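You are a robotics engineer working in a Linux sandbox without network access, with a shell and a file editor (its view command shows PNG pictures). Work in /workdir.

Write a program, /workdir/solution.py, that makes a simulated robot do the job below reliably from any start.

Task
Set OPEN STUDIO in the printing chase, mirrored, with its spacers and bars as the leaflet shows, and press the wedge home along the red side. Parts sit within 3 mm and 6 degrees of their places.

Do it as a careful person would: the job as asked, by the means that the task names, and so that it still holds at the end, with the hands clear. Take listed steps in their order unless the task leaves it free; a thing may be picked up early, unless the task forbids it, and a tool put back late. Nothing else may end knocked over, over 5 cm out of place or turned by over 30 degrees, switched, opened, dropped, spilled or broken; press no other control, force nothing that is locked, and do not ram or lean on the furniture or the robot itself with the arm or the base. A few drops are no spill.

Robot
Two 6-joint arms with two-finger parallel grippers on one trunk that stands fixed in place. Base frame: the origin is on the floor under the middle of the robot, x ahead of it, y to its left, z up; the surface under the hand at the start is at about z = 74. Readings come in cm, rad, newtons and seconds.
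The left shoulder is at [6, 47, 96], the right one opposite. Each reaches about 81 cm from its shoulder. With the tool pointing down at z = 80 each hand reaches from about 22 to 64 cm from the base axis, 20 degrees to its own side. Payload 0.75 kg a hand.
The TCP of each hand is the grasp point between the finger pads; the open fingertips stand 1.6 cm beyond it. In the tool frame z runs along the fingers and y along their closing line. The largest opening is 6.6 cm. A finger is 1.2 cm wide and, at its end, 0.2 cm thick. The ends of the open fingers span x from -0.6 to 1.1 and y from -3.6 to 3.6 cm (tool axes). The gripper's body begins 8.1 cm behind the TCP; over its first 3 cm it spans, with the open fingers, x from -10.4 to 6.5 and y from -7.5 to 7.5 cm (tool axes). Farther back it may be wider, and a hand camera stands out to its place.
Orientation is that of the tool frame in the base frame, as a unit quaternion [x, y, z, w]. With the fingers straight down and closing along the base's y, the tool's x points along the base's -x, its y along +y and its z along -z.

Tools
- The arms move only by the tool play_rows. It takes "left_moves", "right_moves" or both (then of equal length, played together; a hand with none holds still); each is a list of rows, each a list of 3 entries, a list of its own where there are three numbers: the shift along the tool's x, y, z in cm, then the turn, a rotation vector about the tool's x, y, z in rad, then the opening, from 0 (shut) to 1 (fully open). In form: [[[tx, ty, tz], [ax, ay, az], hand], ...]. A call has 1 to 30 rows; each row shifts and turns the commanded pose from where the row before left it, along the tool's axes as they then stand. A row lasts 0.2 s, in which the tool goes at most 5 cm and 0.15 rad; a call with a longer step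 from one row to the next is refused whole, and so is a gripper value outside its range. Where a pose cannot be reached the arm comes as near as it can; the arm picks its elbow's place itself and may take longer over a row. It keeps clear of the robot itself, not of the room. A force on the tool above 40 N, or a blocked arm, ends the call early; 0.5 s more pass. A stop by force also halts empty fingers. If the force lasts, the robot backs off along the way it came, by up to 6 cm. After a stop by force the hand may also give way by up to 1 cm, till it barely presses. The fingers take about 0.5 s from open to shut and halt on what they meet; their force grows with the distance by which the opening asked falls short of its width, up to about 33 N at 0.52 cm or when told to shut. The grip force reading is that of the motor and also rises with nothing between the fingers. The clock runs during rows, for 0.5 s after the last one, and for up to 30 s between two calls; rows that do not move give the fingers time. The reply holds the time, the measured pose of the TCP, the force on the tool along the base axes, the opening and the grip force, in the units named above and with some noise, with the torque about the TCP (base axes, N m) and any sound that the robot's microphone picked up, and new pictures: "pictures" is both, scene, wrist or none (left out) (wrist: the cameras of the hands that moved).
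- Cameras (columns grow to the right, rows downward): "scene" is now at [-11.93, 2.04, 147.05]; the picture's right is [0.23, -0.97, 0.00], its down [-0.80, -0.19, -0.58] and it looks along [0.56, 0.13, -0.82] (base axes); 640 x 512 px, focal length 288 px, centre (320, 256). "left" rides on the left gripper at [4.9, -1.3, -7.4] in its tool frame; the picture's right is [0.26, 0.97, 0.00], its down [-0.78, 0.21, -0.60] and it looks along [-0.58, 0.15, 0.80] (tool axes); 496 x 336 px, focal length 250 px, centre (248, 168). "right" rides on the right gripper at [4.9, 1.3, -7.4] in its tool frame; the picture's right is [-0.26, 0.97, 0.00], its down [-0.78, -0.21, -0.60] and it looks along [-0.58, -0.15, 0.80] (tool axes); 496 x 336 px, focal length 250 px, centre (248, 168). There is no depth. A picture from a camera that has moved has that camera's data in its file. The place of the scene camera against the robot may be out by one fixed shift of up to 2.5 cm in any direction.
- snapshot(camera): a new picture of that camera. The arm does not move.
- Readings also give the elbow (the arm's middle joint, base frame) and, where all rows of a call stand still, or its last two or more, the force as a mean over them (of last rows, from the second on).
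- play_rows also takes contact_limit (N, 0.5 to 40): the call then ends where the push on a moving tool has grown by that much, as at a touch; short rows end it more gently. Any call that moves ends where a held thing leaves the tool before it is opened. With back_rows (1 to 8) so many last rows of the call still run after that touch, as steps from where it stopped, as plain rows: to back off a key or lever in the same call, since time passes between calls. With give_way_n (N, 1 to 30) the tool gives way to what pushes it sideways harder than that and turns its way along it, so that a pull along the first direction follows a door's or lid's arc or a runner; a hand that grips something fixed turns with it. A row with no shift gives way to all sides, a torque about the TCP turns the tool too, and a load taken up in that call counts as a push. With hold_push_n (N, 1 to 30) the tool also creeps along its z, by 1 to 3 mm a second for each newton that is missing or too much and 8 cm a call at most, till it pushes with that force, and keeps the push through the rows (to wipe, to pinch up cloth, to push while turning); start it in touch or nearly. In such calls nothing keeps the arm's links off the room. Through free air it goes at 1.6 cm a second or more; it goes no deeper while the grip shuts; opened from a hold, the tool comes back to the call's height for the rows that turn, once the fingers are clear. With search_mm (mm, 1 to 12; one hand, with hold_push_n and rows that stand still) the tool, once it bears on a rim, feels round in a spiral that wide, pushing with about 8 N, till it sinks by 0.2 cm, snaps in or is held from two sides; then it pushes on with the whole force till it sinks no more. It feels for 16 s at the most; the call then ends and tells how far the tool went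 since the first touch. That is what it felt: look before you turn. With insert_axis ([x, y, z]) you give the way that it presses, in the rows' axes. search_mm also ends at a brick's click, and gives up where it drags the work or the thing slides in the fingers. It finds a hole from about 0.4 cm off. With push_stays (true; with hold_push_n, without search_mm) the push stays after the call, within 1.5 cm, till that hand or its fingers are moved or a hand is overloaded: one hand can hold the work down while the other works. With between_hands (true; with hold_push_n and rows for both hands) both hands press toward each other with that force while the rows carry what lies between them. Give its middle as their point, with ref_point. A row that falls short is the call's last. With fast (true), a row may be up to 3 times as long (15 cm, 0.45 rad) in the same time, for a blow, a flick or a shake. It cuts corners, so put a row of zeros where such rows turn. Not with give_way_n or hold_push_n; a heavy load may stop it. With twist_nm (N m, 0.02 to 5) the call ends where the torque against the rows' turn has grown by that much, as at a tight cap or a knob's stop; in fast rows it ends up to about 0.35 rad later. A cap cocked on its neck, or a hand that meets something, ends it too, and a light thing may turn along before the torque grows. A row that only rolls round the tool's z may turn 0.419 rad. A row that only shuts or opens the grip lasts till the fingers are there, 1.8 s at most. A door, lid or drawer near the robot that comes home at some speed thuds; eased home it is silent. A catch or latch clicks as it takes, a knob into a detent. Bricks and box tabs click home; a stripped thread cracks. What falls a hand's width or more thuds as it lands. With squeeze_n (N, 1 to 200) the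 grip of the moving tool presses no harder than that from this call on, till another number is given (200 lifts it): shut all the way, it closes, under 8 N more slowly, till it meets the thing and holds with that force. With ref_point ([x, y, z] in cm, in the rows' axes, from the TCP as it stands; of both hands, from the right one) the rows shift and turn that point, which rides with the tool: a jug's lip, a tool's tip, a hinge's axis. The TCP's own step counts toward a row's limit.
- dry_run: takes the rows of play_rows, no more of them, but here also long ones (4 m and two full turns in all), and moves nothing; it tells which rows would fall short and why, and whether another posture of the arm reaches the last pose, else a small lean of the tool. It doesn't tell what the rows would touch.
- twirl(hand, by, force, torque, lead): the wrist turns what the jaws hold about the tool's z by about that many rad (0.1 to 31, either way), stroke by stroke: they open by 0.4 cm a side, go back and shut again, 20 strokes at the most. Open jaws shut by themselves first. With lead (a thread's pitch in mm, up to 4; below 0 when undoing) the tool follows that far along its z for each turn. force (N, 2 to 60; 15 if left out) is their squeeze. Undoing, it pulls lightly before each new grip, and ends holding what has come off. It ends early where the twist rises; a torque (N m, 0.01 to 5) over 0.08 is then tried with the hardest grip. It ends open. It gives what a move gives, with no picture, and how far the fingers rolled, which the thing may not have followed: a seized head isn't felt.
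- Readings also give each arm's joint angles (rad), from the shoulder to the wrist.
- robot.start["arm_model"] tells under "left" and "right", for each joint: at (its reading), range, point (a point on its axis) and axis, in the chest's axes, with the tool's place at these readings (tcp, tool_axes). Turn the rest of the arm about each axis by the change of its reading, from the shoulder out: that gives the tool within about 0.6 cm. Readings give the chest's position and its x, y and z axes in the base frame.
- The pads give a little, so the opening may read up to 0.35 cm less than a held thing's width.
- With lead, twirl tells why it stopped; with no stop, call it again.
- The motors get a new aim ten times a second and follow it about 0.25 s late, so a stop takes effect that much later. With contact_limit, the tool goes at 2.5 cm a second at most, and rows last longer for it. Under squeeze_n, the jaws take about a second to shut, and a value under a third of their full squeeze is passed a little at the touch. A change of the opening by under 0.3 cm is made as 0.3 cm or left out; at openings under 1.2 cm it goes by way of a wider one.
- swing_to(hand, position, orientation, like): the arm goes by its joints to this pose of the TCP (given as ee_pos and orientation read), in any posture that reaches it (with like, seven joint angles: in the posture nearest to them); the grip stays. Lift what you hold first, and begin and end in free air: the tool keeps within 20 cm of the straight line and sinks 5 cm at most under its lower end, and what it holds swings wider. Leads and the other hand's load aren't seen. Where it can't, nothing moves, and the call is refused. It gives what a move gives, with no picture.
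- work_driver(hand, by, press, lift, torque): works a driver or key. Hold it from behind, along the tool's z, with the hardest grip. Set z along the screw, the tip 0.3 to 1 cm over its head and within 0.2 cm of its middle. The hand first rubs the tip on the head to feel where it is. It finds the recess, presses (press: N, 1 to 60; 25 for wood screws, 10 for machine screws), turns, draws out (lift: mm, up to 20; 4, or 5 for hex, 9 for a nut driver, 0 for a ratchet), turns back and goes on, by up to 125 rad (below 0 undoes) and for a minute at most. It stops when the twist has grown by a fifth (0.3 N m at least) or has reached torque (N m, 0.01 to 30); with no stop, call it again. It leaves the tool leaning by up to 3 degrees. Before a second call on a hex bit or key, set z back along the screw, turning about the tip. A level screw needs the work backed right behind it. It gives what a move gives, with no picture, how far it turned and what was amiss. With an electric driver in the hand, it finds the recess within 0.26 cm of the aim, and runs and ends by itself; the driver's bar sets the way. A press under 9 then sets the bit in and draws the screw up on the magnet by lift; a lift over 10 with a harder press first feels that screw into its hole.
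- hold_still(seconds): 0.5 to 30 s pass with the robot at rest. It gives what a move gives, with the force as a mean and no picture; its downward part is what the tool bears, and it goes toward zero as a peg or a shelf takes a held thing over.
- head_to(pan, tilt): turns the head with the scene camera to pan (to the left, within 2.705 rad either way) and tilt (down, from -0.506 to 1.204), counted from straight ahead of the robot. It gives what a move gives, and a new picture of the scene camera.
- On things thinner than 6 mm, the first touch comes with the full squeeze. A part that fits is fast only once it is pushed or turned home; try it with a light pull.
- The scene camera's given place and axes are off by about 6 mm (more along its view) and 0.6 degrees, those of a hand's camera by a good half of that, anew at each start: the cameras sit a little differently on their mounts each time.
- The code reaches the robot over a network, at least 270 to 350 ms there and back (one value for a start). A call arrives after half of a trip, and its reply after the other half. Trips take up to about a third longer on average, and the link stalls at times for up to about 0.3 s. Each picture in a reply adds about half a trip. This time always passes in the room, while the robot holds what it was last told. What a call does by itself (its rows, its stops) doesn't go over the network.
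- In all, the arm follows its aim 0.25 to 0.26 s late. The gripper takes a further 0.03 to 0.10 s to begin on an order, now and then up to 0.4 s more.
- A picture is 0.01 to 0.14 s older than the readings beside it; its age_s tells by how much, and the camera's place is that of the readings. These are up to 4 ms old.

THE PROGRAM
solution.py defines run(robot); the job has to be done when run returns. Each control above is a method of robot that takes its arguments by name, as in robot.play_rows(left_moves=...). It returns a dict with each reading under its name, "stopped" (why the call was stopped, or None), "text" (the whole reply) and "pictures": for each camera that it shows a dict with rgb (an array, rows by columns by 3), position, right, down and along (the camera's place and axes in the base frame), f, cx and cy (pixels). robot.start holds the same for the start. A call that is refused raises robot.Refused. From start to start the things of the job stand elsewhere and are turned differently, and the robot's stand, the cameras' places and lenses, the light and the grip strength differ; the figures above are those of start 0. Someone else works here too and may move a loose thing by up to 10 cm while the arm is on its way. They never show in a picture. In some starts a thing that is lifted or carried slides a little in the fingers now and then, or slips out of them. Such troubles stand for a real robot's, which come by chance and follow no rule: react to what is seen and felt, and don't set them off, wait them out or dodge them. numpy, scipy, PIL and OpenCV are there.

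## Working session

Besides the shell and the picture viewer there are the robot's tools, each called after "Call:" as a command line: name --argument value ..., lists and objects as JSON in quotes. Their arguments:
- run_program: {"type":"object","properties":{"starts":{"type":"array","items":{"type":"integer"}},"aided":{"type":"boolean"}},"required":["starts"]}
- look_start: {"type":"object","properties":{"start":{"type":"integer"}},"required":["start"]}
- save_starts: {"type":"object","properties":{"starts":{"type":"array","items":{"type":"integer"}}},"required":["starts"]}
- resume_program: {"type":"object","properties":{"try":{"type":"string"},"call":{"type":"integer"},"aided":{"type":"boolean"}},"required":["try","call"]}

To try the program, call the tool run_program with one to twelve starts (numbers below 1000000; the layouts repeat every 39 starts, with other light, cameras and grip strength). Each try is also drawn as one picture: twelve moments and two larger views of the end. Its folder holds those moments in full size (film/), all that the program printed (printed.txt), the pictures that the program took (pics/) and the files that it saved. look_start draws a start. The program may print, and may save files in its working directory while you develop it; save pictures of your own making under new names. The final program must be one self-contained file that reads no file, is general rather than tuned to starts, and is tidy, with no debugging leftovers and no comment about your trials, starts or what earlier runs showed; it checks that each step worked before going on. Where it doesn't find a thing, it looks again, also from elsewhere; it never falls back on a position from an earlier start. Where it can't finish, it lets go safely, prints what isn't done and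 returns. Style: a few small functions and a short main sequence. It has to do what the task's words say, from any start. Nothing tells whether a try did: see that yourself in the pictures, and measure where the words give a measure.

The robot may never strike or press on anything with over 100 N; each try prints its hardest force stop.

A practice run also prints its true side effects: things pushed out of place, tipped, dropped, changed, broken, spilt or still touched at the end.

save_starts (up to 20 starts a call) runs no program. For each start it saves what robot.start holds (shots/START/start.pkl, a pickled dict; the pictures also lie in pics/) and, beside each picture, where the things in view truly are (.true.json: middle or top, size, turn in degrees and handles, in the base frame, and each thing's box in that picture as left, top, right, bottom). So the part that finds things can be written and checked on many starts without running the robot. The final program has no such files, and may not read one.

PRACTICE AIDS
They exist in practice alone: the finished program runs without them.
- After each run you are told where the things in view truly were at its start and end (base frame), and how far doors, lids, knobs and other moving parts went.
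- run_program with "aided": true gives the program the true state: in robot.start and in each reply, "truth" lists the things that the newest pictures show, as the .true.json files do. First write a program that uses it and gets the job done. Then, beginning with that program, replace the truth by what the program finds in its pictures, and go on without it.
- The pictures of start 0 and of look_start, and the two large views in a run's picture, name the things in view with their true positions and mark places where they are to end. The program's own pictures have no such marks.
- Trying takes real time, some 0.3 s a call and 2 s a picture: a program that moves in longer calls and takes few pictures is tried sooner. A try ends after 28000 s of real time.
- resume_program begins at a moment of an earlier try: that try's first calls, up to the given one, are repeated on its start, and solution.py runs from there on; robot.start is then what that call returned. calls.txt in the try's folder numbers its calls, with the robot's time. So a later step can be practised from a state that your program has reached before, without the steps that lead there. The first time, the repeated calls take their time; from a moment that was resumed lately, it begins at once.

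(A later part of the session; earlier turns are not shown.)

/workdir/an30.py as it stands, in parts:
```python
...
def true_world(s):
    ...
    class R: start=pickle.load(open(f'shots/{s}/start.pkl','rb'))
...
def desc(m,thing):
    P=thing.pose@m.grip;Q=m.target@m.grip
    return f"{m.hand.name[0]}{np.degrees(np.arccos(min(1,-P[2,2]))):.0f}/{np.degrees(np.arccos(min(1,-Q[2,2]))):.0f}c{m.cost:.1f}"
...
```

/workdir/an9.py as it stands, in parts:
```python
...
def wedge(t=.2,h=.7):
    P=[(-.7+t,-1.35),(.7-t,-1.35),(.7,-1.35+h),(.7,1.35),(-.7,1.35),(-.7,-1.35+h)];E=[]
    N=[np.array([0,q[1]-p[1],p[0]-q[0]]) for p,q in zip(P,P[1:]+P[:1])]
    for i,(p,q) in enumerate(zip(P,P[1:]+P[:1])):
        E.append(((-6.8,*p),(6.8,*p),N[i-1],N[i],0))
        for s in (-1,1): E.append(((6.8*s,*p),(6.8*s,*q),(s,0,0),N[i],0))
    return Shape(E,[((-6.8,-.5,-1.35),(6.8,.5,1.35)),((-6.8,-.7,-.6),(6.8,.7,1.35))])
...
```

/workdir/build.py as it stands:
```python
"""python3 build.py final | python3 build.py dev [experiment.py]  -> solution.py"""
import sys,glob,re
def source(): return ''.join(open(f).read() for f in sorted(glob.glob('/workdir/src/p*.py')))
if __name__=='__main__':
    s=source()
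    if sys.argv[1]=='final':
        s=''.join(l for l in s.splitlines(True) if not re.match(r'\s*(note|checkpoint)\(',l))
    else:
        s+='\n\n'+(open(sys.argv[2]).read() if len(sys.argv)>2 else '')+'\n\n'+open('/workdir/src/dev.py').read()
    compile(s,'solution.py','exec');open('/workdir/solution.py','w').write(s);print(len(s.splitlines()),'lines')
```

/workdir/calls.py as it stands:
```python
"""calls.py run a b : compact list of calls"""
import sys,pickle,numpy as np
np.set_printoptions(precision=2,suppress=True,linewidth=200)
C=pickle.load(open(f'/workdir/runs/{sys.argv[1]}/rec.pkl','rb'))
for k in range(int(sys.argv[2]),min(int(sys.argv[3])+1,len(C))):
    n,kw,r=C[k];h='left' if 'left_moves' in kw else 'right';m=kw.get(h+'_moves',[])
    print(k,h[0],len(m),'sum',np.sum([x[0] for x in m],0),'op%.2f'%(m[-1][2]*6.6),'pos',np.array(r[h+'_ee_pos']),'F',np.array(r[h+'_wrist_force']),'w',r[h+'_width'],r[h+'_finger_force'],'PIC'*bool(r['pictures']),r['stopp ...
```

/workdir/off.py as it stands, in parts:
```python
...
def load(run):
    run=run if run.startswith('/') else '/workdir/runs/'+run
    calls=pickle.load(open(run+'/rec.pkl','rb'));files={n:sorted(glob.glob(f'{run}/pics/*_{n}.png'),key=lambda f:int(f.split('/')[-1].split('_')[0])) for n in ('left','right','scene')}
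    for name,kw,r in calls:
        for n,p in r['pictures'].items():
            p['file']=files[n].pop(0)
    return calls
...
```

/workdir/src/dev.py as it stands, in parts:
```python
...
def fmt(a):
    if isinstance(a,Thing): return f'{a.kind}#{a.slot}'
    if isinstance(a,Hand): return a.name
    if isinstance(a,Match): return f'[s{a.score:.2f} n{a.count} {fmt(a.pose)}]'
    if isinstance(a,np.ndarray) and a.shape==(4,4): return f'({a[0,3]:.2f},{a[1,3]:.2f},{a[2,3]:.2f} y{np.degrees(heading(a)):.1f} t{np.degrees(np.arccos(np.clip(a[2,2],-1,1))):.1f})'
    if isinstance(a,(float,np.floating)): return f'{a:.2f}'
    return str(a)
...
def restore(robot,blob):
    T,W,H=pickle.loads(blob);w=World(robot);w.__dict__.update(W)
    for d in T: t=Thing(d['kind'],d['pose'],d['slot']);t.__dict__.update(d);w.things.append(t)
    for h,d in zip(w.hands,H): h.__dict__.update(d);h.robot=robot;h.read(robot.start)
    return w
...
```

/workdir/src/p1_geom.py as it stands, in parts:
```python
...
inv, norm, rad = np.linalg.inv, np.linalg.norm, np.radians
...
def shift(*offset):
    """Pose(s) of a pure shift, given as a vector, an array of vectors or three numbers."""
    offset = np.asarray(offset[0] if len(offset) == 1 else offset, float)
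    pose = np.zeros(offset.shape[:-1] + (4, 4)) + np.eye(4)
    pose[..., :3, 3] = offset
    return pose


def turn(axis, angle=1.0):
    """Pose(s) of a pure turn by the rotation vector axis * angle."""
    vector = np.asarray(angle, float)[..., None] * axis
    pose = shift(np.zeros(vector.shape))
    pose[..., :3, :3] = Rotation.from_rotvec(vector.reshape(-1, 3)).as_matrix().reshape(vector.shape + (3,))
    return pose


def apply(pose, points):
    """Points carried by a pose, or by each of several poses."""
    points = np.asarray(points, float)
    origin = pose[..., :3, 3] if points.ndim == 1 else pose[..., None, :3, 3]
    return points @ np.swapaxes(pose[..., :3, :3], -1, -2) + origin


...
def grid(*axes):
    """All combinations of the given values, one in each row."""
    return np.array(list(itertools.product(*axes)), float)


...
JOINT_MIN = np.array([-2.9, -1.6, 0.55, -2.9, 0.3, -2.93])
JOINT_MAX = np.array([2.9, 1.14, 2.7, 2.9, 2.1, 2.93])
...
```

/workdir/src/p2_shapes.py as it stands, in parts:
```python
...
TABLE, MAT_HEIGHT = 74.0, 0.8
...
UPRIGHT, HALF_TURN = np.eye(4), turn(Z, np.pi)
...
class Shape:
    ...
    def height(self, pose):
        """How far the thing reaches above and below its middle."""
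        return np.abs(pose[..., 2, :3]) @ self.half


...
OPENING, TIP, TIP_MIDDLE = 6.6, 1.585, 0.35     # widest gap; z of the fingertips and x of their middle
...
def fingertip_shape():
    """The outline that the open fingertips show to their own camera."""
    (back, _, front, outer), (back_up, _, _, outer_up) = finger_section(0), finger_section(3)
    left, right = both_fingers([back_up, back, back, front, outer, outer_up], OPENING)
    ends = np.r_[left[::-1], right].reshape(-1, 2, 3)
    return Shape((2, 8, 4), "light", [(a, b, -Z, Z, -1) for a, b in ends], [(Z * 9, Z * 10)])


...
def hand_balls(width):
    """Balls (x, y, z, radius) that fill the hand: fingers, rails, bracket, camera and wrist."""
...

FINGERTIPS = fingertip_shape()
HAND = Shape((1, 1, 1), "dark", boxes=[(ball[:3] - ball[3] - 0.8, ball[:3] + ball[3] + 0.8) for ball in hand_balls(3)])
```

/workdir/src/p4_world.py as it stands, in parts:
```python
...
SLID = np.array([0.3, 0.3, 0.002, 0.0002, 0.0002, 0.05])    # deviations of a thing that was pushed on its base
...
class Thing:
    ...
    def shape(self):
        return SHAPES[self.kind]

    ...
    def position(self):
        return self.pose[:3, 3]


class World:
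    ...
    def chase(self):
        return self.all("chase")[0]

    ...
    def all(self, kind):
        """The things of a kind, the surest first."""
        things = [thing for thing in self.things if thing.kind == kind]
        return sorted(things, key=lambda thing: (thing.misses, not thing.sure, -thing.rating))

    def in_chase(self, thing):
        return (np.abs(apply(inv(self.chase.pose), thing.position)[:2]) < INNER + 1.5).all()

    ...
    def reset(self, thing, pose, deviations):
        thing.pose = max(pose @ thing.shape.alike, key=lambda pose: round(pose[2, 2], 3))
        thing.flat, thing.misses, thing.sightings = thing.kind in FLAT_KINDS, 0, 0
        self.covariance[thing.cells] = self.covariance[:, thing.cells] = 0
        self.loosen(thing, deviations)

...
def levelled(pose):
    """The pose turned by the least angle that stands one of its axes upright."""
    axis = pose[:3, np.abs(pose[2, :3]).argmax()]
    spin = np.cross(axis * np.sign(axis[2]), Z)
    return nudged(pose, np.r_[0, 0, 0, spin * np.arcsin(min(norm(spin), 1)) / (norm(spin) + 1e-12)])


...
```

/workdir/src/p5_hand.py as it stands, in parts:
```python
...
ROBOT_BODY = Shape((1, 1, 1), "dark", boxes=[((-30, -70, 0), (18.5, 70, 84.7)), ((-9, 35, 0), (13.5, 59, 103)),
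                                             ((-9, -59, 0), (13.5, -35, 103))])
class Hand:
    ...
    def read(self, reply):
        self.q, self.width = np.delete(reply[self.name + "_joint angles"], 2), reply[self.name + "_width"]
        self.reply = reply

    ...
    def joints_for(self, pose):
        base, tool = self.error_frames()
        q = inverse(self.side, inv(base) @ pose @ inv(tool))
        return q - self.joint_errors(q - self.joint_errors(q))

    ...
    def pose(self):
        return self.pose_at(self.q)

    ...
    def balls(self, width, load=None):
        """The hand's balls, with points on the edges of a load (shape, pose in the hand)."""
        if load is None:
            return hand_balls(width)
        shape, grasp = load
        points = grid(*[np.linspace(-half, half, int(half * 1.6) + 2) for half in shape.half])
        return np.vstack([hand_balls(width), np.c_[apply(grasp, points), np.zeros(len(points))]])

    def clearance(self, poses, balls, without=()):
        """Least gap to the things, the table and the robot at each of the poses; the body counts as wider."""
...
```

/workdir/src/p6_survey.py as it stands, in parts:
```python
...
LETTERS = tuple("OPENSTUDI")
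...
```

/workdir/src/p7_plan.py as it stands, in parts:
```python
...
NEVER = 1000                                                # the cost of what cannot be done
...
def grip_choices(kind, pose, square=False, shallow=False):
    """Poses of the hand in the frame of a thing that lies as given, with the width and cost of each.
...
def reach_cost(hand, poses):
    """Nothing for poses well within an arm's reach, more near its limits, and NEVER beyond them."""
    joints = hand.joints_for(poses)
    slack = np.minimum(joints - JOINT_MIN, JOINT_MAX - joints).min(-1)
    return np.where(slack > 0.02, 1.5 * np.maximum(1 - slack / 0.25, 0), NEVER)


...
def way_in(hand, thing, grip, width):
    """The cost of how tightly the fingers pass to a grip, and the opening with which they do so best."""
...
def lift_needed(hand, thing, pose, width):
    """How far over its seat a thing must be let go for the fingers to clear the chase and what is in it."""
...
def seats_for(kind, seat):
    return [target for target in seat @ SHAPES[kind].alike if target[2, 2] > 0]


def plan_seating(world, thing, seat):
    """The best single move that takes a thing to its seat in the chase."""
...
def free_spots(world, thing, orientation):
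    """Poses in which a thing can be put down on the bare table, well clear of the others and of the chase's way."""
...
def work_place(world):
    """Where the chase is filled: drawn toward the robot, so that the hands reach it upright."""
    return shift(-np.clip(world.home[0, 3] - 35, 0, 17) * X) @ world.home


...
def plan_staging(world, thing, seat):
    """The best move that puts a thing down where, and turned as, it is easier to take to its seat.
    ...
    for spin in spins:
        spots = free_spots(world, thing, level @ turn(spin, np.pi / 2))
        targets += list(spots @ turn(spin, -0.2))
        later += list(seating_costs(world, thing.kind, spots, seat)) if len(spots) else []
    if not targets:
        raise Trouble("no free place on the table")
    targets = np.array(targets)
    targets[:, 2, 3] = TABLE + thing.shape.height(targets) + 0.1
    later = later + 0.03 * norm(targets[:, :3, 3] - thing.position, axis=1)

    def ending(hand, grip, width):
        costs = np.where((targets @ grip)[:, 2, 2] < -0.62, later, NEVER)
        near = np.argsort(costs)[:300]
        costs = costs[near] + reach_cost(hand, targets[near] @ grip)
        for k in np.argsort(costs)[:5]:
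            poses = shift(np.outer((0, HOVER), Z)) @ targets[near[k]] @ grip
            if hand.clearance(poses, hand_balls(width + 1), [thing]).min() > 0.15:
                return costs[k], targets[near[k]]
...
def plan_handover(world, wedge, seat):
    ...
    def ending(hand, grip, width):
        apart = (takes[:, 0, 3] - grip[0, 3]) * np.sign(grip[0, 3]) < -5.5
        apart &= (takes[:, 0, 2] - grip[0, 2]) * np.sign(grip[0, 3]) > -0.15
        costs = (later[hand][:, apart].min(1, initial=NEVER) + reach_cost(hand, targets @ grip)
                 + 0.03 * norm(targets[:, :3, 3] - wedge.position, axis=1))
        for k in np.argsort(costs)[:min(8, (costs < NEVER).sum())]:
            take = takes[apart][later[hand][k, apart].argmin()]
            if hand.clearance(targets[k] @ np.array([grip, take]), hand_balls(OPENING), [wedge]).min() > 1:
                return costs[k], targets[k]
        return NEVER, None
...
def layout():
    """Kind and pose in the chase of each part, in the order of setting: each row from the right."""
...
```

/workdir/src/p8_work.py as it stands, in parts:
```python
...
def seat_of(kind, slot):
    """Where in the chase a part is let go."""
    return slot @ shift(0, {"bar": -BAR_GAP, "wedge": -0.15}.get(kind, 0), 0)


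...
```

```bash
cd /workdir && export OMP_NUM_THREADS=1 && cat > an33.py <<'E'
from an30 import *
for s in (16,35):
    w=world=true_world(s);w.chase.pose=work_place(w);wedge=w.all('wedge')[0];seat=w.chase.pose@layout()[-1][1]
    for t in w.things:
        if t.kind in LETTERS+('bar','spacer'): t.pose=w.chase.pose@dict(layout())[t.kind];t.placed=True
    level = shift(-wedge.position) @ levelled(wedge.pose)
    raised = max(level @ turn(X, rad([-55, 55])), key=lambda pose: pose[2, 2])
    targets = shift(2.5 * Z) @ free_spots(world, wedge, raised)
    takes, _, leans = grip_choices("wedge", UPRIGHT, square=True)
    hand=w.hands[0]
    seating = np.min([reach_cost(hand, target @ takes) for target in seats_for("wedge", seat)], 0)
    L=(leans + 2 * seating + reach_cost(hand, targets[:, None] @ takes) + NEVER * (targets[:, 1, 2:3] * hand.side > -0.35))
    print(len(targets),seating.min())
    g,wd,c=grip_choices('wedge',wedge.pose);R=w.hands[1];c=c+reach_cost(R,wedge.pose@g)+NEVER*(np.abs(g[:,0,3])<3)
    for k in np.argsort(L.min(1))[:12]:
        t=c+reach_cost(R,targets[k]@g);j=t.argmin();print(fmt(targets[k]),L[k].min().round(1),'giver',t.min().round(1),R.joints_for(targets[k]@g[j]), R.clearance((targets[k]@g[j])[None],hand_balls(OPENING),[wedge]),hand.clearance((targets[k]@takes[L[k].argmin()])[None],hand_balls(OPENING),[wedge]))
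w=true_world(23);w.chase.pose=work_place(w)
for (k,slot) in layout()[:5]:
    t=[t for t in w.all(k) if not t.placed][0];t.pose=w.chase.pose@slot;t.placed=True
t=[t for t in w.all('spacer') if not t.placed][0];seat=w.chase.pose@layout()[5][1]
g,wd,c=grip_choices('spacer',UPRIGHT,True)
for h in w.hands:
    r=reach_cost(h,seat@g)
    print(h.name,[(round(c[k],1),round(r[k],1),round(lift_needed(h,t,seat@g[k],3.4),2)) for k in np.argsort(c+r)[:12]])
E
python3 an33.py | sed 's/np.float64//g'
```

```text
78 0.0
(38.80,33.70,78.01 y-68.0 t35.0) 1000.0 giver 1000.6 [ 1.02  1.43  0.2   0.68  2.24 -0.7 ] [0.09] [2.36]
(38.80,33.70,78.01 y67.0 t35.0) 1000.0 giver 1000.6 [ 1.37  1.44  0.2  -0.94  1.7  -2.97] [1.13] [2.36]
(38.80,30.20,78.01 y67.0 t35.0) 1000.0 giver 1000.6 [ 1.37  1.44  0.2  -0.94  1.7  -2.98] [1.13] [2.36]
(38.80,30.20,78.01 y112.0 t35.0) 1000.0 giver 1000.6 [ 1.37  1.45  0.2  -0.9   1.06  2.85] [1.13] [2.36]
(38.80,30.20,78.01 y-68.0 t35.0) 1000.0 giver 1000.6 [ 1.01  1.43  0.2   0.66  2.25 -0.72] [0.21] [2.36]
(38.80,33.70,78.01 y112.0 t35.0) 1000.0 giver 1000.6 [ 1.38  1.45  0.2  -0.91  1.07  2.85] [1.13] [2.36]
(38.80,37.20,78.01 y112.0 t35.0) 1000.0 giver 1000.6 [ 1.39  1.44  0.2  -0.91  1.07  2.85] [1.13] [2.36]
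(38.80,37.20,78.01 y67.0 t35.0) 1000.0 giver 1000.6 [ 1.38  1.43  0.2  -0.94  1.71 -2.97] [1.13] [2.36]
(38.80,26.70,78.01 y67.0 t35.0) 1000.0 giver 1000.6 [ 1.36  1.44  0.2  -0.94  1.69 -2.98] [1.13] [2.36]
(38.80,26.70,78.01 y112.0 t35.0) 1000.0 giver 1000.6 [ 1.36  1.45  0.2  -0.9   1.05  2.84] [1.13] [2.36]
(38.80,26.70,78.01 y-68.0 t35.0) 1000.0 giver 1000.6 [ 0.99  1.44  0.2   0.65  2.26 -0.75] [0.81] [2.36]
(42.30,30.20,78.01 y67.0 t35.0) 1000.0 giver 1000.6 [ 1.33  1.44  0.2  -0.95  1.67 -3.  ] [1.13] [2.36]
70 0.0
(34.10,30.90,78.01 y65.0 t35.0) 1000.0 giver 1000.6 [ 1.41  1.44  0.2  -0.93  1.76  0.21] [0.73] [2.36]
(34.10,30.90,78.01 y110.0 t35.0) 1000.0 giver 1000.6 [ 1.44  1.45  0.2  -0.93  1.14 -0.23] [-2.39] [2.36]
(34.10,27.40,78.01 y110.0 t35.0) 1000.0 giver 1000.6 [ 1.44  1.45  0.2  -0.93  1.13 -0.23] [-2.39] [2.36]
(34.10,27.40,78.01 y-70.0 t35.0) 1000.0 giver 1000.6 [1.02 1.44 0.2  0.69 2.22 2.47] [0.09] [1.51]
(34.10,27.40,78.01 y65.0 t35.0) 1000.0 giver 1000.6 [ 1.41  1.44  0.2  -0.93  1.76  0.21] [0.73] [2.36]
(34.10,30.90,78.01 y-70.0 t35.0) 1000.0 giver 1000.6 [1.04 1.44 0.2  0.71 2.21 2.49] [0.09] [1.51]
(34.10,34.40,78.01 y65.0 t35.0) 1000.0 giver 1000.6 [ 1.42  1.43  0.2  -0.93  1.77  0.22] [0.73] [2.36]
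(34.10,34.40,78.01 y110.0 t35.0) 1000.0 giver 1000.6 [ 1.45  1.44  0.2  -0.93  1.15 -0.22] [-2.39] [2.36]
(34.10,23.90,78.01 y110.0 t35.0) 1000.0 giver 4.9 [ 1.23  1.12  0.88 -0.82  0.4   2.87] [1.01] [2.36]
(34.10,23.90,78.01 y-70.0 t35.0) 1000.0 giver 1000.6 [1.   1.44 0.2  0.68 2.23 2.44] [1.13] [1.51]
(34.10,23.90,78.01 y65.0 t35.0) 1000.0 giver 7.5 [ 1.33  1.09  1.06 -1.66  0.46 -2.32] [-1.78] [2.36]
(37.60,27.40,78.01 y65.0 t35.0) 1000.0 giver 1000.6 [ 1.37  1.44  0.2  -0.94  1.72  0.19] [1.13] [2.36]
left [((0.0), (0.0), (0.4)), ((0.0), (0.0), (0.4)), ((0.0), (0.0), (0.5)), ((0.0), (0.0), (0.5)), ((0.0), (0.0), (0.5)), ((0.0), (0.0), (0.5)), ((0.2), (0.0), (0.55)), ((0.2), (0.0), (0.55)), ((0.2), (0.0), (0.55)), ((0.2), (0.0), (0.55)), ((0.4), (0.0), (0.6)), ((0.4), (0.0), (0.6))]
right [((0.0), (1000.0), (0.4)), ((0.0), (1000.0), (0.4)), ((0.0), (1000.0), (0.5)), ((0.0), (1000.0), (0.5)), ((0.0), (1000.0), (0.5)), ((0.0), (1000.0), (0.5)), ((0.2), (1000.0), (0.55)), ((0.2), (1000.0), (0.55)), ((0.2), (1000.0), (0.55)), ((0.2), (1000.0), (0.55)), ((0.4), (1000.0), (0.6)), ((0.4), (1000.0), (0.6))]
```

```bash
cd /workdir && export OMP_NUM_THREADS=1 && python3 - <<'E'
def sub(f,a,b):
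    s=open(f).read(); assert s.count(a)==1,(f,a,s.count(a)); open(f,'w').write(s.replace(a,b))
f='src/p7_plan.py'
sub(f,'''    targets = shift(2.5 * Z) @ free_spots(world, wedge, raised)
''','''    places = grid((28, 33, 38, 43), world.chase.position[1] + np.array([-26, -21, -16, 16, 21]), (TABLE + 4.5,))
    targets = (shift(places)[:, None] @ turn(Z, rad(np.arange(0, 360, 15))) @ raised).reshape(-1, 4, 4)
''')
sub(f,'''            if hand.clearance(targets[k] @ np.array([grip, take]), hand_balls(OPENING), [wedge]).min() > 1:
''','''            if min(hand.clearance((targets[k] @ tool)[None], hand.balls(OPENING, (wedge.shape, inv(tool))), [wedge])[0]
                   for tool in (grip, take)) > 1:
''')
E
python3 build.py dev; cat > an33.py <<'E'
from an30 import *
w=true_world(23);w.chase.pose=work_place(w)
for (k,slot) in layout()[:5]:
    t=[t for t in w.all(k) if not t.placed][0];t.pose=w.chase.pose@slot;t.placed=True
t=[t for t in w.all('spacer') if not t.placed][0];seat=w.chase.pose@layout()[5][1]
for _ in range(3):
    m=plan_staging(w,t,seat);print(fmt(t.pose),desc(m,t),fmt(m.target));w.reset(t,levelled(m.target),SLID);t.pose[2,3]=TABLE+t.shape.height(t.pose)
    print(fmt(t.pose),plan_seating(w,t,seat).cost,w.in_chase(t))
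g,wd,c=grip_choices('spacer',t.pose,True)
h=w.hands[0]
r=reach_cost(h,t.pose@g)
for k in np.argsort(c+r)[:8]: print(c[k],r[k],way_in(h,t,g[k],3.4),[(reach_cost(h,s@g[k]),lift_needed(h,t,s@g[k],3.4)) for s in seats_for('spacer',seat)])
E
python3 an33.py | sed 's/np.float64//g'
```

```text
2043 lines
(38.90,-11.00,75.60 y-115.0 t0.0) r8/8c0.5 (25.00,-2.00,74.95 y-70.0 t0.0)
(25.00,-2.00,74.85 y-70.0 t0.0) 1000 False
(25.00,-2.00,74.85 y-70.0 t0.0) l8/8c0.1 (25.00,-2.00,74.95 y-70.0 t0.0)
(25.00,-2.00,74.85 y-70.0 t0.0) 1000 False
(25.00,-2.00,74.85 y-70.0 t0.0) l8/8c0.1 (25.00,-2.00,74.95 y-70.0 t0.0)
(25.00,-2.00,74.85 y-70.0 t0.0) 1000 False
0.0 0.0 (1000, (5.1)) [(array(0.), (0.40000000000000013)), (array(0.), (0.40000000000000013))]
0.05 0.0 (1000, (5.1)) [(array(0.), (0.5000000000000001)), (array(0.), (0.5000000000000001))]
0.2 0.0 (1000, (5.1)) [(array(0.), (0.5500000000000002)), (array(0.), (0.5500000000000002))]
0.05 0.4758940117602988 (1000, (5.1)) [(array(0.), (0.5000000000000001)), (array(0.), (0.5000000000000001))]
0.6 0.0 (1000, (5.1)) [(array(0.), (0.40000000000000013)), (array(0.), (0.40000000000000013))]
0.6 0.0 (1000, (5.1)) [(array(0.), (0.40000000000000013)), (array(0.), (0.40000000000000013))]
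0.65 0.0 (1000, (5.1)) [(array(0.), (0.5000000000000001)), (array(0.), (0.5000000000000001))]
0.65 0.0 (1000, (5.1)) [(array(0.), (0.5000000000000001)), (array(0.), (0.5000000000000001))]
```

```bash
cd /workdir && export OMP_NUM_THREADS=1 && python3 - <<'E'
def sub(f,a,b):
    s=open(f).read(); assert s.count(a)==1,(f,a,s.count(a)); open(f,'w').write(s.replace(a,b))
f='src/p7_plan.py'
sub(f,'''    """Nothing for poses well within an arm's reach, more near its limits, and NEVER beyond them."""
    joints = hand.joints_for(poses)
    slack = np.minimum(joints - JOINT_MIN, JOINT_MAX - joints).min(-1)
    return np.where(slack > 0.02, 1.5 * np.maximum(1 - slack / 0.25, 0), NEVER)
''','''    """Nothing for poses well within an arm's reach, more near its limits, and NEVER beyond them or at the trunk."""
    joints = hand.joints_for(poses)
    slack = np.minimum(joints - JOINT_MIN, JOINT_MAX - joints).min(-1)
    at_trunk = (apply(poses, HAND_CORNERS)[..., ::2] < ROBOT_BODY.boxes[0, 1, ::2] + 2.7).all(-1).any(-1)
    return np.where((slack > 0.02) & ~at_trunk, 1.5 * np.maximum(1 - slack / 0.25, 0), NEVER)
''')
sub(f,'''    later = later + 0.03 * norm(targets[:, :3, 3] - thing.position, axis=1)
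''','''    distances = norm(targets[:, :3, 3] - thing.position, axis=1)
    later = later + 0.03 * distances + 3 * thing.staged * (distances < 5)
''')
sub('src/p2_shapes.py','''FINGERTIPS = fingertip_shape()
''','''FINGERTIPS = fingertip_shape()
HAND_CORNERS = np.r_[grid((-2.4, 0.4), (-6.2, 6.2), (-9.5,)), grid((-8.6, 5), (-1.5, 1.5), (-9.4,))]
''')
sub('an30.py',"n+=1\n","n+=1;th.staged=True\n")
E
python3 build.py dev; time python3 an30.py "[16,35,23,33,10,14,37,3]"
```

```text
2046 lines
16 [57.  8.] 3 bar:r25/25c7.8>r15/15c3.1 wedge:H r0/55c1.3(38.00,-8.30,78.50 y-173.0 t35.0)x4.2 l35/0c0.3x-0.3 1s >> 16s
35 [53.  5.] 1 O:l32/32c6.7>l8/8c1.6 wedge:H r0/55c1.6(33.00,-11.10,78.50 y-160.0 t35.0)x4.8 l38/15c0.8x-0.1 1s >> 17s
23 [42. 14.] 1 wedge:H r0/55c2.0(33.00,-7.00,78.50 y170.0 t35.0)x4.2 l35/0c0.3x-0.3 0s >> 15s
33 [42. -2.] 2 wedge:H r0/55c1.7(28.00,-17.50,78.50 y-140.0 t35.0)x4.2 l36/8c1.0x-2.8 1s >> 14s
10 [52. 14.] 3  13s
14 [52. -6.] 2  17s
37 [42.  9.] 1 wedge:H r0/55c1.2(33.00,-12.00,78.50 y-137.0 t35.0)x4.2 l35/0c0.4x-0.3 1s >> 16s
3 [52. -6.] 4  16s
real	1m4.206s
user	1m55.076s
sys	0m7.839s
```

Call:
run_program --starts '[13,32]' --aided true

```text
start 13: the program ran to its end; ended at 1015 s after 476 calls; force stops 0; side effects: none; picture: runs/018_start13/film.png
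truly, at the start (base frame, cm): printing chase middle [52.2, 4.0, 74.8], turned -90.0 degrees; metal spacer middle [46.2, -11.7, 75.6], turned 0.0 degrees; letter o block middle [55.9, 27.0, 76.0], turned -90.0 degrees; letter p block middle [50.8, 15.4, 76.0], turned 77.0 degrees; letter e block middle [55.8, 21.7, 76.0], turned 127.0 degrees; letter n block middle [55.6, 43.1, 75.2], turned -122.0 degrees; metal spacer middle [46.2, -19.7, 75.6], turned 0.0 degrees; spacing bar middle [58.4, -15.7, 75.6], turned -90.0 degrees; letter s block middle [33.7, 27.9, 75.2], turned -31.0 degrees; letter t block middle [55.9, 16.8, 76.0], turned -90.0 degrees; letter u block middle [42.8, 23.2, 75.5], turned -99.0 degrees; letter d block middle [49.3, 43.0, 75.2], turned 88.0 degrees; letter i block middle [64.4, 30.2, 75.2], turned 138.0 degrees; letter o block middle [48.5, 20.5, 76.0], turned -90.0 degrees; spacing bar middle [54.3, -15.7, 75.6], turned -90.0 degrees; locking wedge middle [50.3, -15.7, 76.1], turned -90.0 degrees
truly, at the end (base frame, cm): printing chase middle [36.3, 4.5, 74.8], turned -89.0 degrees; metal spacer middle [40.0, 10.5, 75.2], turned 92.0 degrees; letter o block middle [55.9, 27.0, 76.0], turned -90.0 degrees; letter p block middle [40.5, 3.4, 75.6], turned -89.0 degrees; letter e block middle [40.4, 5.6, 75.6], turned -89.0 degrees; letter n block middle [40.4, 8.1, 75.6], turned 91.0 degrees; metal spacer middle [40.2, -1.4, 75.2], turned 91.0 degrees; spacing bar middle [30.5, -25.8, 74.8], turned 90.0 degrees; letter s block middle [33.7, 27.9, 75.2], turned -31.0 degrees; letter t block middle [55.9, 16.9, 76.0], turned -90.0 degrees; letter u block middle [42.8, 23.2, 75.5], turned -99.0 degrees; letter d block middle [49.3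, 43.0, 75.2], turned 88.0 degrees; letter i block middle [64.4, 30.2, 75.2], turned 138.0 degrees; letter o block middle [40.5, 0.8, 75.6], turned 91.0 degrees; spacing bar middle [41.0, -15.7, 74.8], turned -89.0 degrees; locking wedge middle [50.3, -15.7, 76.1], turned -90.0 degrees
!trouble the left hand has met something
  98 !trouble the left hand has met something
 124 !set O#6 left 0.50 [-0.12 -0.08  0.07  0.    0.    0.  ] True true(-0.1,-0.2,0.1 y0 t0) ch[36.2, 4.5]-88
 143 !set P#14 left 0.69 [-0.18 -0.15  0.05  0.   -0.   -0.  ] True true(-0.0,-0.1,0.1 y-1 t0) ch[36.2, 4.5]-88
 170 !set E#4 left 0.47 [-0.17 -0.09  0.07  0.    0.    0.  ] True true(-0.1,-0.1,0.1 y0 t0) ch[36.2, 4.5]-88
 193 !set N#10 left 0.30 [-0.17 -0.1   0.06  0.   -0.    0.  ] True true(-0.1,-0.2,0.1 y1 t0) ch[36.2, 4.5]-89
 204 !gauge spacer#17 1.74 1.80
 206 !stage spacer#17 (46.42,-12.47,75.65 y-0.2 t0.0) right 1.63 (30.55,-9.10,74.95 y89.8 t0.0)
 247 !set spacer#17 left 2.83 [-0.14 -0.41  0.04  0.    0.    0.01] True true(-0.2,-0.4,0.0 y1 t0) ch[36.3, 4.5]-89
 247 !stage bar#18 (54.62,-16.41,75.64 y89.9 t0.1) right 1.51 (41.05,-16.10,74.95 y-90.1 t0.0)
 268 !stage bar#18 (40.98,-16.22,74.81 y-90.1 t0.6) right 0.41 (41.05,-23.10,74.95 y-90.1 t0.0)
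 285 !stage bar#18 (41.05,-23.05,74.83 y-89.1 t1.6) right 0.41 (41.05,-16.10,74.95 y90.9 t0.0)
 299 !stage bar#19 (58.77,-16.38,75.63 y90.0 t0.1) right 2.90 (37.55,-26.60,74.95 y135.0 t0.0)
 319 !stage bar#19 (37.45,-26.38,74.82 y136.7 t0.7) right 0.41 (30.55,-26.60,74.95 y-88.3 t0.0)
 335 !stage bar#19 (30.41,-26.66,74.77 y-88.7 t1.6) right 0.40 (34.05,-23.10,74.95 y-88.7 t0.0)
 353 !stage bar#19 (34.04,-23.08,74.68 y-89.4 t1.8) right 0.41 (34.05,-16.10,74.95 y-89.4 t0.0)
 368 !stage bar#19 (34.07,-16.06,74.76 y-89.7 t2.8) right 0.41 (34.05,-23.10,74.95 y-89.7 t0.0)
 382 !stage bar#19 (34.11,-22.91,74.73 y-90.3 t2.0) right 0.35 (37.55,-26.60,74.95 y-45.3 t0.0)
 396 !stage bar#19 (37.53,-26.61,74.74 y-47.0 t0.7) right 0.41 (30.55,-26.60,74.95 y88.0 t0.0)
 413 !stage bar#19 (30.66,-26.58,74.78 y88.3 t1.2) right 0.41 (37.55,-26.60,74.95 y133.3 t0.0)
 427 !stage bar#19 (37.53,-26.58,74.88 y133.9 t1.4) right 0.41 (30.55,-26.60,74.95 y-91.1 t0.0)
 443 !stage bar#19 (30.46,-26.62,74.80 y-91.0 t1.0) right 0.35 (34.05,-23.10,74.95 y-91.0 t0.0)
 458 !stage bar#19 (34.25,-22.93,74.84 y-91.0 t0.8) right 0.36 (30.55,-26.60,74.95 y-91.0 t0.0)
Traceback (most recent call last):
  File "solution.py", line 1988, in run
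    try: _run(rec)
         ~~~~^^^^^
  File "solution.py", line 1948, in run
    fill_chase(world)
    ~~~~~~~~~~^^^^^^^
  File "solution.py", line 1939, in fill_chase
    raise Trouble(f"the {kind} could not be set")
<run_path>.Trouble: the bar could not be set

calls 477 pics 85 real 788s cpu 76s clock 1014

start 32: the program ran to its end; ended at 942 s after 456 calls; force stops 0; side effects: none; picture: runs/018_start32/film.png
truly, at the start (base frame, cm): printing chase middle [52.2, 4.0, 74.8], turned -90.0 degrees; metal spacer middle [48.6, -9.7, 75.6], turned 119.0 degrees; letter o block middle [55.9, 27.0, 76.0], turned -90.0 degrees; letter p block middle [48.5, 16.9, 76.0], turned -90.0 degrees; letter e block middle [61.9, 28.3, 75.2], turned 7.0 degrees; letter n block middle [49.9, 38.8, 75.6], turned -12.0 degrees; metal spacer middle [42.0, -23.5, 74.8], turned 41.0 degrees; spacing bar middle [58.4, -15.7, 75.6], turned -90.0 degrees; letter s block middle [34.6, 21.8, 75.2], turned -159.0 degrees; letter t block middle [55.9, 16.8, 76.0], turned -90.0 degrees; letter u block middle [48.5, 24.2, 76.0], turned -90.0 degrees; letter d block middle [39.7, 42.5, 75.2], turned 85.0 degrees; letter i block middle [65.6, 32.9, 75.2], turned 112.0 degrees; letter o block middle [48.5, 20.5, 76.0], turned -90.0 degrees; spacing bar middle [54.3, -15.7, 75.6], turned -90.0 degrees; locking wedge middle [39.6, -19.1, 75.2], turned 2.0 degrees
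truly, at the end (base frame, cm): printing chase middle [36.3, 4.3, 74.8], turned -88.0 degrees; metal spacer middle [40.7, -1.6, 75.2], turned 92.0 degrees; letter o block middle [55.9, 27.0, 76.0], turned -90.0 degrees; letter p block middle [40.5, 3.2, 75.6], turned -88.0 degrees; letter e block middle [40.5, 5.5, 75.6], turned -88.0 degrees; letter n block middle [40.4, 7.9, 75.6], turned 92.0 degrees; metal spacer middle [40.2, 10.3, 75.2], turned 93.0 degrees; spacing bar middle [58.4, -15.7, 75.6], turned -90.0 degrees; letter s block middle [34.6, 21.8, 75.2], turned -159.0 degrees; letter t block middle [55.9, 16.9, 76.0], turned -90.0 degrees; letter u block middle [48.5, 24.2, 76.0], turned -90.0 degrees; letter d block middle [39.7, 42.5, 75.2], turned 85.0 degrees; letter i block middle [65.6, 32.9, 75.2], turned 112.0 degrees; letter o block middle [40.6, 0.7, 75.6], turned -88.0 degrees; spacing bar middle [34.1, 29.8, 74.8], turned 48.0 degrees; locking wedge middle [39.6, -19.1, 75.2], turned 2.0 degrees
ge spacer#19 1.75 1.80
  96 !set spacer#19 right 2.18 [-0.17 -0.02  0.04  0.    0.    0.  ] True true(-0.1,-0.1,0.0 y0 t0) ch[36.3, 4.3]-88
 123 !set O#7 left 0.53 [-0.16 -0.09  0.07 -0.   -0.   -0.  ] True true(-0.1,-0.1,0.1 y0 t0) ch[36.3, 4.3]-88
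 144 !set P#10 left 0.35 [-0.18 -0.18  0.04  0.   -0.    0.01] True true(-0.0,-0.1,0.1 y0 t0) ch[36.3, 4.3]-88
 169 !set E#3 left 2.66 [-0.16 -0.09  0.06  0.    0.    0.  ] True true(-0.1,-0.0,0.1 y0 t0) ch[36.3, 4.3]-88
 189 !set N#12 left 0.30 [-0.15 -0.12  0.05  0.   -0.   -0.  ] True true(-0.0,-0.0,0.1 y0 t0) ch[36.3, 4.3]-88
 197 !gauge spacer#16 1.75 1.80
 199 !stage spacer#16 (42.63,-24.07,74.85 y40.3 t0.0) right 1.86 (31.24,-8.92,74.95 y85.3 t0.0)
 243 !set spacer#16 left 2.62 [-0.18 -0.22  0.04 -0.   -0.    0.01] True true(-0.1,-0.1,0.0 y1 t0) ch[36.3, 4.3]-88
 243 !stage bar#18 (55.17,-16.34,75.65 y89.6 t0.1) right 3.75 (48.74,5.08,74.95 y89.6 t0.0)
 260 !stage bar#18 (48.97,5.11,74.80 y89.6 t2.0) left 1.24 (41.74,22.58,74.95 y89.6 t0.0)
 279 !stage bar#18 (41.72,22.48,74.80 y88.4 t0.9) left 0.21 (41.74,29.58,74.95 y88.4 t0.0)
 293 !stage bar#18 (41.84,29.62,74.76 y89.0 t2.3) left 0.21 (41.74,22.58,74.95 y89.0 t0.0)
 308 !stage bar#18 (42.01,21.77,74.56 y90.1 t4.7) left 0.60 (41.74,29.58,74.95 y90.1 t0.0)
 324 !stage bar#18 (41.63,29.43,74.72 y91.2 t2.0) left 0.21 (41.74,22.58,74.95 y91.2 t0.0)
 338 !stage bar#18 (41.83,21.93,74.64 y92.6 t3.0) left 0.23 (41.74,29.58,74.95 y92.6 t0.0)
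 353 !stage bar#18 (41.82,29.41,74.76 y90.9 t1.2) left 0.21 (41.74,22.58,74.95 y-89.1 t0.0)
 367 !stage bar#18 (41.78,22.58,74.77 y-88.9 t0.6) left 0.21 (41.74,29.58,74.95 y-88.9 t0.0)
 382 !stage bar#18 (41.84,29.46,74.78 y-88.9 t1.6) left 0.21 (41.74,22.58,74.95 y-88.9 t0.0)
 397 !stage bar#18 (41.65,22.72,74.73 y-88.6 t1.1) left 0.21 (41.74,29.58,74.95 y-88.6 t0.0)
 412 !stage bar#18 (41.81,29.58,74.75 y-88.0 t1.6) left 0.21 (41.74,22.58,74.95 y-88.0 t0.0)
 428 !stage bar#18 (41.61,22.57,74.73 y-88.5 t2.6) left 0.21 (41.74,29.58,74.95 y-88.6 t0.0)
 442 !stage bar#18 (41.61,29.64,74.74 y-88.3 t1.1) left 0.21 (34.74,29.58,74.95 y-133.3 t0.0)
Traceback (most recent call last):
  File "solution.py", line 1988, in run
    try: _run(rec)
         ~~~~^^^^^
  File "solution.py", line 1948, in run
    fill_chase(world)
    ~~~~~~~~~~^^^^^^^
  File "solution.py", line 1939, in fill_chase
    raise Trouble(f"the {kind} could not be set")
<run_path>.Trouble: the bar could not be set

calls 457 pics 89 real 729s cpu 72s clock 942
```

```bash
cd /workdir && export OMP_NUM_THREADS=1 && cat >> off.py <<'E'
def world_at(run,call):
    C=pickle.load(open(f'/workdir/runs/{run}/rec.pkl','rb'));K=pickle.load(open(f'/workdir/runs/{run}/checks.pkl','rb'))
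    class R: start=C[call][2]
    return restore(R,K[call])
E
cat > an34.py <<'E'
from off import *
for run,call in(('018_start13',247),('018_start32',243)):
    w=world_at(run,call);t=w.all('bar')[0];seat=w.chase.pose@seat_of('bar',layout()[6][1])
    print([(fmt(x),fmt(inv(w.chase.pose)@x.pose)) for x in w.things if x.placed])
    g,wd,c=grip_choices('bar',t.pose,True);print(fmt(t.pose),t.upright,len(seats_for('bar',seat)))
    for h in w.hands:
      for S in seats_for('bar',seat):
        r=reach_cost(h,S@g);print(h.name,fmt(S),[(round(g[k][0,3],1),round(c[k],1),round(r[k],1),round(lift_needed(h,t,S@g[k],1.7),2)) for k in np.argsort(c+r)[:7]])
E
python3 an34.py | sed 's/np.float64//g; s/[()]//g'
```

```text
['E#4', '-1.05,4.11,0.78 y0.0 t0.0', 'O#6', '3.70,4.14,0.78 y0.3 t0.1', 'N#10', '-3.51,4.10,0.81 y-0.4 t0.1', 'P#14', '1.14,4.14,0.77 y0.1 t0.1', 'spacer#16', '5.99,3.84,0.43 y-179.9 t0.2', 'spacer#17', '-5.89,3.84,0.44 y-179.3 t0.0']
54.62,-16.41,75.64 y89.9 t0.1 True 4
left 37.29,4.03,75.23 y-89.1 t0.2 [-0.3, 0.0, 0.0, 1000, 0.3, 0.0, 0.0, 1000, -0.6, 0.0, 0.0, 1000, 0.1, 0.0, 0.0, 1000, -0.1, 0.0, 0.1, 1000, -0.7, 0.2, 0.0, 1000, -0.1, 0.2, 0.0, 1000]
left 37.29,4.03,75.23 y90.9 t0.2 [-0.3, 0.0, 0.0, 1000, 0.3, 0.0, 0.0, 1000, -0.1, 0.0, 0.0, 1000, 0.6, 0.0, 0.0, 1000, 0.1, 0.0, 0.1, 1000, 0.7, 0.2, 0.0, 1000, 0.1, 0.2, 0.0, 1000]
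left 37.29,4.03,75.23 y-89.1 t89.8 [-0.7, 0.2, 1.3, 1000, -0.1, 0.2, 1.3, 1000, -0.9, 0.4, 1.2, 1000, -0.3, 0.4, 1.2, 1000, -2.8, 0.4, 1.3, 1000, -3.0, 0.5, 1.2, 1000, -2.1, 0.4, 1.3, 1000]
left 37.29,4.03,75.23 y90.9 t89.8 [0.7, 0.2, 1.3, 1000, 0.1, 0.2, 1.3, 1000, 0.9, 0.4, 1.2, 1000, 0.3, 0.4, 1.2, 1000, 2.8, 0.4, 1.3, 1000, 3.0, 0.5, 1.2, 1000, 2.1, 0.4, 1.3, 1000]
right 37.29,4.03,75.23 y-89.1 t0.2 [0.9, 0.4, 0.1, 1000, 3.0, 0.5, 0.0, 1000, 0.3, 0.4, 0.2, 1000, 0.7, 0.2, 0.4, 1000, 2.3, 0.5, 0.1, 1000, 5.1, 0.6, 0.1, 1000, 2.5, 0.8, 0.0, 1000]
right 37.29,4.03,75.23 y90.9 t0.2 [-0.9, 0.4, 0.1, 1000, -3.0, 0.5, 0.0, 1000, -0.3, 0.4, 0.2, 1000, -0.7, 0.2, 0.4, 1000, -2.3, 0.5, 0.1, 1000, -5.1, 0.6, 0.1, 1000, -3.2, 0.8, 0.0, 1000]
right 37.29,4.03,75.23 y-89.1 t89.8 [5.0, 1.4, 1.3, 1000, 5.6, 1.4, 1.3, 1000, -0.3, 0.0, 1000.0, 1000, 0.3, 0.0, 1000.0, 1000, 0.6, 0.0, 1000.0, 1000, -0.1, 0.0, 1000.0, 1000, -0.6, 0.0, 1000.0, 1000]
right 37.29,4.03,75.23 y90.9 t89.8 [-5.0, 1.4, 1.3, 1000, -5.6, 1.4, 1.3, 1000, -0.3, 0.0, 1000.0, 1000, 0.3, 0.0, 1000.0, 1000, -0.6, 0.0, 1000.0, 1000, 0.1, 0.0, 1000.0, 1000, 0.6, 0.0, 1000.0, 1000]
['E#3', '-1.12,4.10,0.78 y0.1 t0.1', 'O#7', '3.69,4.11,0.78 y179.9 t0.1', 'N#12', '-3.55,4.13,0.80 y-0.5 t0.1', 'P#10', '1.11,4.10,0.74 y0.3 t0.1', 'spacer#16', '-5.93,4.03,0.44 y-179.6 t0.0', 'spacer#19', '5.96,4.20,0.40 y180.0 t0.2']
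55.17,-16.34,75.65 y89.6 t0.1 True 4
left 38.04,3.97,75.19 y-88.6 t0.1 [-0.3, 0.0, 0.0, 1000, 0.3, 0.0, 0.0, 1000, -0.6, 0.0, 0.0, 1000, 0.1, 0.0, 0.0, 1000, -0.1, 0.2, 0.0, 1000, -0.7, 0.2, 0.0, 1000, -2.6, 0.3, 0.0, 1000]
left 38.04,3.97,75.19 y91.4 t0.1 [-0.3, 0.0, 0.0, 1000, 0.3, 0.0, 0.0, 1000, -0.1, 0.0, 0.0, 1000, 0.6, 0.0, 0.0, 1000, 0.7, 0.2, 0.0, 1000, 0.1, 0.2, 0.0, 1000, 1.9, 0.3, 0.0, 1000]
left 38.04,3.97,75.19 y-88.6 t90.0 [-0.7, 0.2, 1.4, 1000, -0.1, 0.2, 1.4, 1000, -0.3, 0.4, 1.2, 1000, -0.9, 0.4, 1.2, 1000, -2.8, 0.4, 1.4, 1000, -2.3, 0.5, 1.2, 1000, -3.0, 0.5, 1.2, 1000]
left 38.04,3.97,75.19 y91.4 t90.0 [0.7, 0.2, 1.4, 1000, 0.1, 0.2, 1.4, 1000, 0.3, 0.4, 1.2, 1000, 0.9, 0.4, 1.2, 1000, 2.8, 0.4, 1.4, 1000, 2.3, 0.5, 1.2, 1000, 3.0, 0.5, 1.2, 1000]
right 38.04,3.97,75.19 y-88.6 t0.1 [0.9, 0.4, 0.0, 1000, 3.0, 0.5, 0.0, 1000, 0.3, 0.4, 0.1, 1000, 0.7, 0.2, 0.4, 1000, 2.3, 0.5, 0.1, 1000, 5.1, 0.6, 0.0, 1000, 0.1, 0.2, 0.5, 1000]
right 38.04,3.97,75.19 y91.4 t0.1 [-0.9, 0.4, 0.0, 1000, -3.0, 0.5, 0.0, 1000, -0.3, 0.4, 0.1, 1000, -0.7, 0.2, 0.4, 1000, -2.3, 0.5, 0.1, 1000, -5.1, 0.6, 0.0, 1000, -0.1, 0.2, 0.5, 1000]
right 38.04,3.97,75.19 y-88.6 t90.0 [5.6, 1.4, 1.3, 1000, -0.3, 0.0, 1000.0, 1000, 0.3, 0.0, 1000.0, 1000, -0.6, 0.0, 1000.0, 1000, 0.6, 0.0, 1000.0, 1000, -0.1, 0.0, 1000.0, 1000, 0.1, 0.0, 1000.0, 1000]
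right 38.04,3.97,75.19 y91.4 t90.0 [-5.6, 1.4, 1.3, 1000, 0.3, 0.0, 1000.0, 1000, -0.3, 0.0, 1000.0, 1000, 0.1, 0.0, 1000.0, 1000, -0.6, 0.0, 1000.0, 1000, -0.1, 0.0, 1000.0, 1000, 0.6, 0.0, 1000.0, 1000]
```

```bash
cd /workdir && export OMP_NUM_THREADS=1 && grep -h "settled" runs/018_*/log.txt | awk '{print $3}' | sort -n | awk '{a[NR]=$1} END{print NR, a[int(NR*.5)], a[int(NR*.9)], a[int(NR*.97)], a[NR-3],a[NR-2],a[NR-1],a[NR]}'; grep -n '!' runs/018_start13/log.txt | head -9 | cut -c1-200;  grep -n '!' runs/018_start32/log.txt | head -5 | cut -c1-200; python3 calls.py 018_start13 84 110 | cut -c1-150; grep -E "^ *(8[4-9]|9[0-9]|10[0-9]) (settled|absorb O|track O)" runs/018_start13/log.txt | cut -c1-150
```

```text
120 0.08 0.11 0.20 0.26 0.31 1.35 2.31
197:  32 !chase (52.57,3.41,74.80 y-90.2 t0.2) (35.55,3.40,74.81 y-90.2 t0.2)
226:  50 !chase (36.37,4.01,74.81 y-88.9 t0.2) (35.55,3.40,74.81 y-90.2 t0.2)
238:  63 !gauge spacer#16 1.74 1.80
284:  87 !set spacer#16 right 1.85 [-0.07 -0.42  0.04 -0.    0.    0.01] True true(-0.0,-0.6,0.0 y0 t0) ch[36.2, 4.5]-88
304:  94 !trouble the left hand has met something
321:  98 !trouble the left hand has met something
365: 124 !set O#6 left 0.50 [-0.12 -0.08  0.07  0.    0.    0.  ] True true(-0.1,-0.2,0.1 y0 t0) ch[36.2, 4.5]-88
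406: 143 !set P#14 left 0.69 [-0.18 -0.15  0.05  0.   -0.   -0.  ] True true(-0.0,-0.1,0.1 y-1 t0) ch[36.2, 4.5]-88
463: 170 !set E#4 left 0.47 [-0.17 -0.09  0.07  0.    0.    0.  ] True true(-0.1,-0.1,0.1 y0 t0) ch[36.2, 4.5]-88
357:  43 !chase (53.09,3.54,74.81 y-90.7 t0.2) (36.24,3.58,74.79 y-90.5 t0.2)
386:  60 !chase (36.99,3.55,74.79 y-89.5 t0.2) (36.24,3.58,74.79 y-90.5 t0.2)
398:  70 !gauge spacer#19 1.75 1.80
430:  96 !set spacer#19 right 2.18 [-0.17 -0.02  0.04  0.    0.    0.  ] True true(-0.1,-0.1,0.0 y0 t0) ch[36.3, 4.3]-88
472: 123 !set O#7 left 0.53 [-0.16 -0.09  0.07 -0.   -0.   -0.  ] True true(-0.1,-0.1,0.1 y0 t0) ch[36.3, 4.3]-88
84 r 2 sum [0. 0. 0.] op3.98 pos [40.09 -1.71 77.33] F [ 3.6  7.4 -3.9] w 3.96 0.0    
85 r 4 sum [-1.33  0.84 -3.41] op3.98 pos [40.07 -1.92 80.42] F [ 0.9  0.3 -3.2] w 3.98 0.0    
86 r 4 sum [-0.3   0.18 -2.24] op6.60 pos [40.03 -2.   82.68] F [ 0.2  1.  -3.4] w 6.58 0.0    
87 r 1 sum [0 0 0] op6.60 pos [40.05 -2.   82.73] F [ 0.6  2.  -3.6] w 6.58 0.1 PIC   
88 r 30 sum [ 31.24 -17.45 -18.55] op6.60 pos [ 32.21 -37.    98.3 ] F [5.8 1.6 1.8] w 6.58 0.1    
89 r 4 sum [ 3.74 -3.37  0.21] op6.60 pos [ 28.58 -40.49  98.01] F [4.3 1.9 0.7] w 6.58 0.1    
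90 l 30 sum [ -6.84 -21.06   7.84] op6.60 pos [44.26 23.47 88.53] F [-5.7  5.6 -0.2] w 6.6 0.1    
91 l 10 sum [ 6.22 -4.31  6.55] op6.60 pos [46.49 17.71 80.62] F [-6.7  5.9  1.1] w 6.6 0.0    
92 l 1 sum [0 0 0] op6.60 pos [46.52 17.69 80.62] F [-6.4  5.5  0.4] w 6.6 0.2 PIC   
93 l 7 sum [-0.67 -0.32  2.2 ] op5.10 pos [47.16 18.14 79.13] F [ 1.4 -0.7  1.5] w 5.1 0.2    
94 l 7 sum [-0.78 -0.7  -3.41] op5.10 pos [47.18 18.64 80.79] F [-0.7 -0.7 -3.2] w 5.1 0.1    
95 l 2 sum [-0.37 -0.22 -0.22] op6.60 pos [47.59 18.8  81.3 ] F [ 4.1 -2.9 -3. ] w 6.6 0.1    
96 l 1 sum [0 0 0] op6.60 pos [47.64 18.85 81.32] F [ 3.9 -4.2 -1.9] w 6.6 0.0 PIC   
97 l 5 sum [0.17 0.53 3.5 ] op5.10 pos [47.65 18.99 79.47] F [ 1.2 -0.9  2.2] w 5.1 0.0    
98 l 6 sum [-0.7  -0.77 -3.42] op5.10 pos [47.69 19.33 81.09] F [-0.6 -0.6 -4. ] w 5.1 0.0    
99 l 2 sum [-0.17 -0.3  -0.1 ] op6.60 pos [47.98 19.5  81.23] F [ 0.7 -1.2 -2.5] w 6.6 0.0    
100 l 1 sum [0 0 0] op6.60 pos [48.02 19.53 81.27] F [ 1.1 -0.4 -3.4] w 6.6 0.1 PIC   
101 l 5 sum [0.09 0.6  3.61] op5.10 pos [48.15 19.71 79.52] F [ 0.9 -0.3  2.4] w 5.1 0.1    
102 l 2 sum [-0.23 -0.24 -0.51] op5.10 pos [48.29 20.04 79.33] F [ 4.7 -4.1  0. ] w 5.1 0.1    
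103 l 2 sum [ 0.46  0.09 -0.3 ] op5.10 pos [48.14 19.99 79.33] F [ 0.9 -0.5 -1.3] w 5.1 0.0    
104 l 2 sum [ 0.01 -0.05 -0.04] op5.10 pos [48.14 19.94 79.36] F [-2.1  1.5 -0.2] w 5.1 0.0    
105 l 2 sum [-0.37 -0.29  0.13] op5.10 pos [48.25 19.89 79.39] F [-0.2  0.1 -1.1] w 5.1 0.1    
106 l 4 sum [0.4  0.04 1.98] op5.10 pos [48.33 20.1  77.94] F [-6.5  3.9  2.5] w 5.1 0.1    
107 l 2 sum [ 0.03  0.39 -0.39] op5.10 pos [48.38 20.15 77.94] F [ 3.7 -2.9 -0.6] w 5.1 0.1    
108 l 2 sum [-0.23 -0.32 -0.06] op5.10 pos [48.24 20.17 77.97] F [-2.   0.6  1.2] w 5.1 0.1    
109 l 2 sum [0.22 0.32 0.14] op5.10 pos [48.37 20.15 77.92] F [ 5.8 -3.4 -0.2] w 5.1 0.1    
110 l 2 sum [0. 0. 0.] op0.00 pos [48.38 20.14 77.89] F [ 7.2 -4.4  1.2] w 3.28 33.1    {'squeeze_n': 200}
  87 absorb O#6 [s0.90 n34 (48.90,20.11,75.96 y89.4 t0.1)] 1.01 2.99
  87 track O#6 [s0.90 n34 (48.90,20.11,75.96 y89.4 t0.1)] 1.01 1.00
  92 absorb O#6 [s0.81 n110 (48.82,20.20,75.95 y89.4 t0.2)] 0.96 1.27
  92 track O#6 [s0.81 n110 (48.82,20.20,75.95 y89.4 t0.2)] 0.96 1.00
  93 settled 2.31
  96 absorb O#6 [s0.82 n114 (48.86,20.16,75.97 y89.4 t0.0)] 0.97 0.92
  96 track O#6 [s0.82 n114 (48.86,20.16,75.97 y89.4 t0.0)] 0.97 1.00
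  97 settled 1.35
 100 absorb O#6 [s0.82 n121 (48.89,20.12,75.94 y89.4 t0.0)] 0.97 1.12
 100 track O#6 [s0.82 n121 (48.89,20.12,75.94 y89.4 t0.0)] 0.97 1.00
 105 settled 0.26
 109 settled 0.06
```

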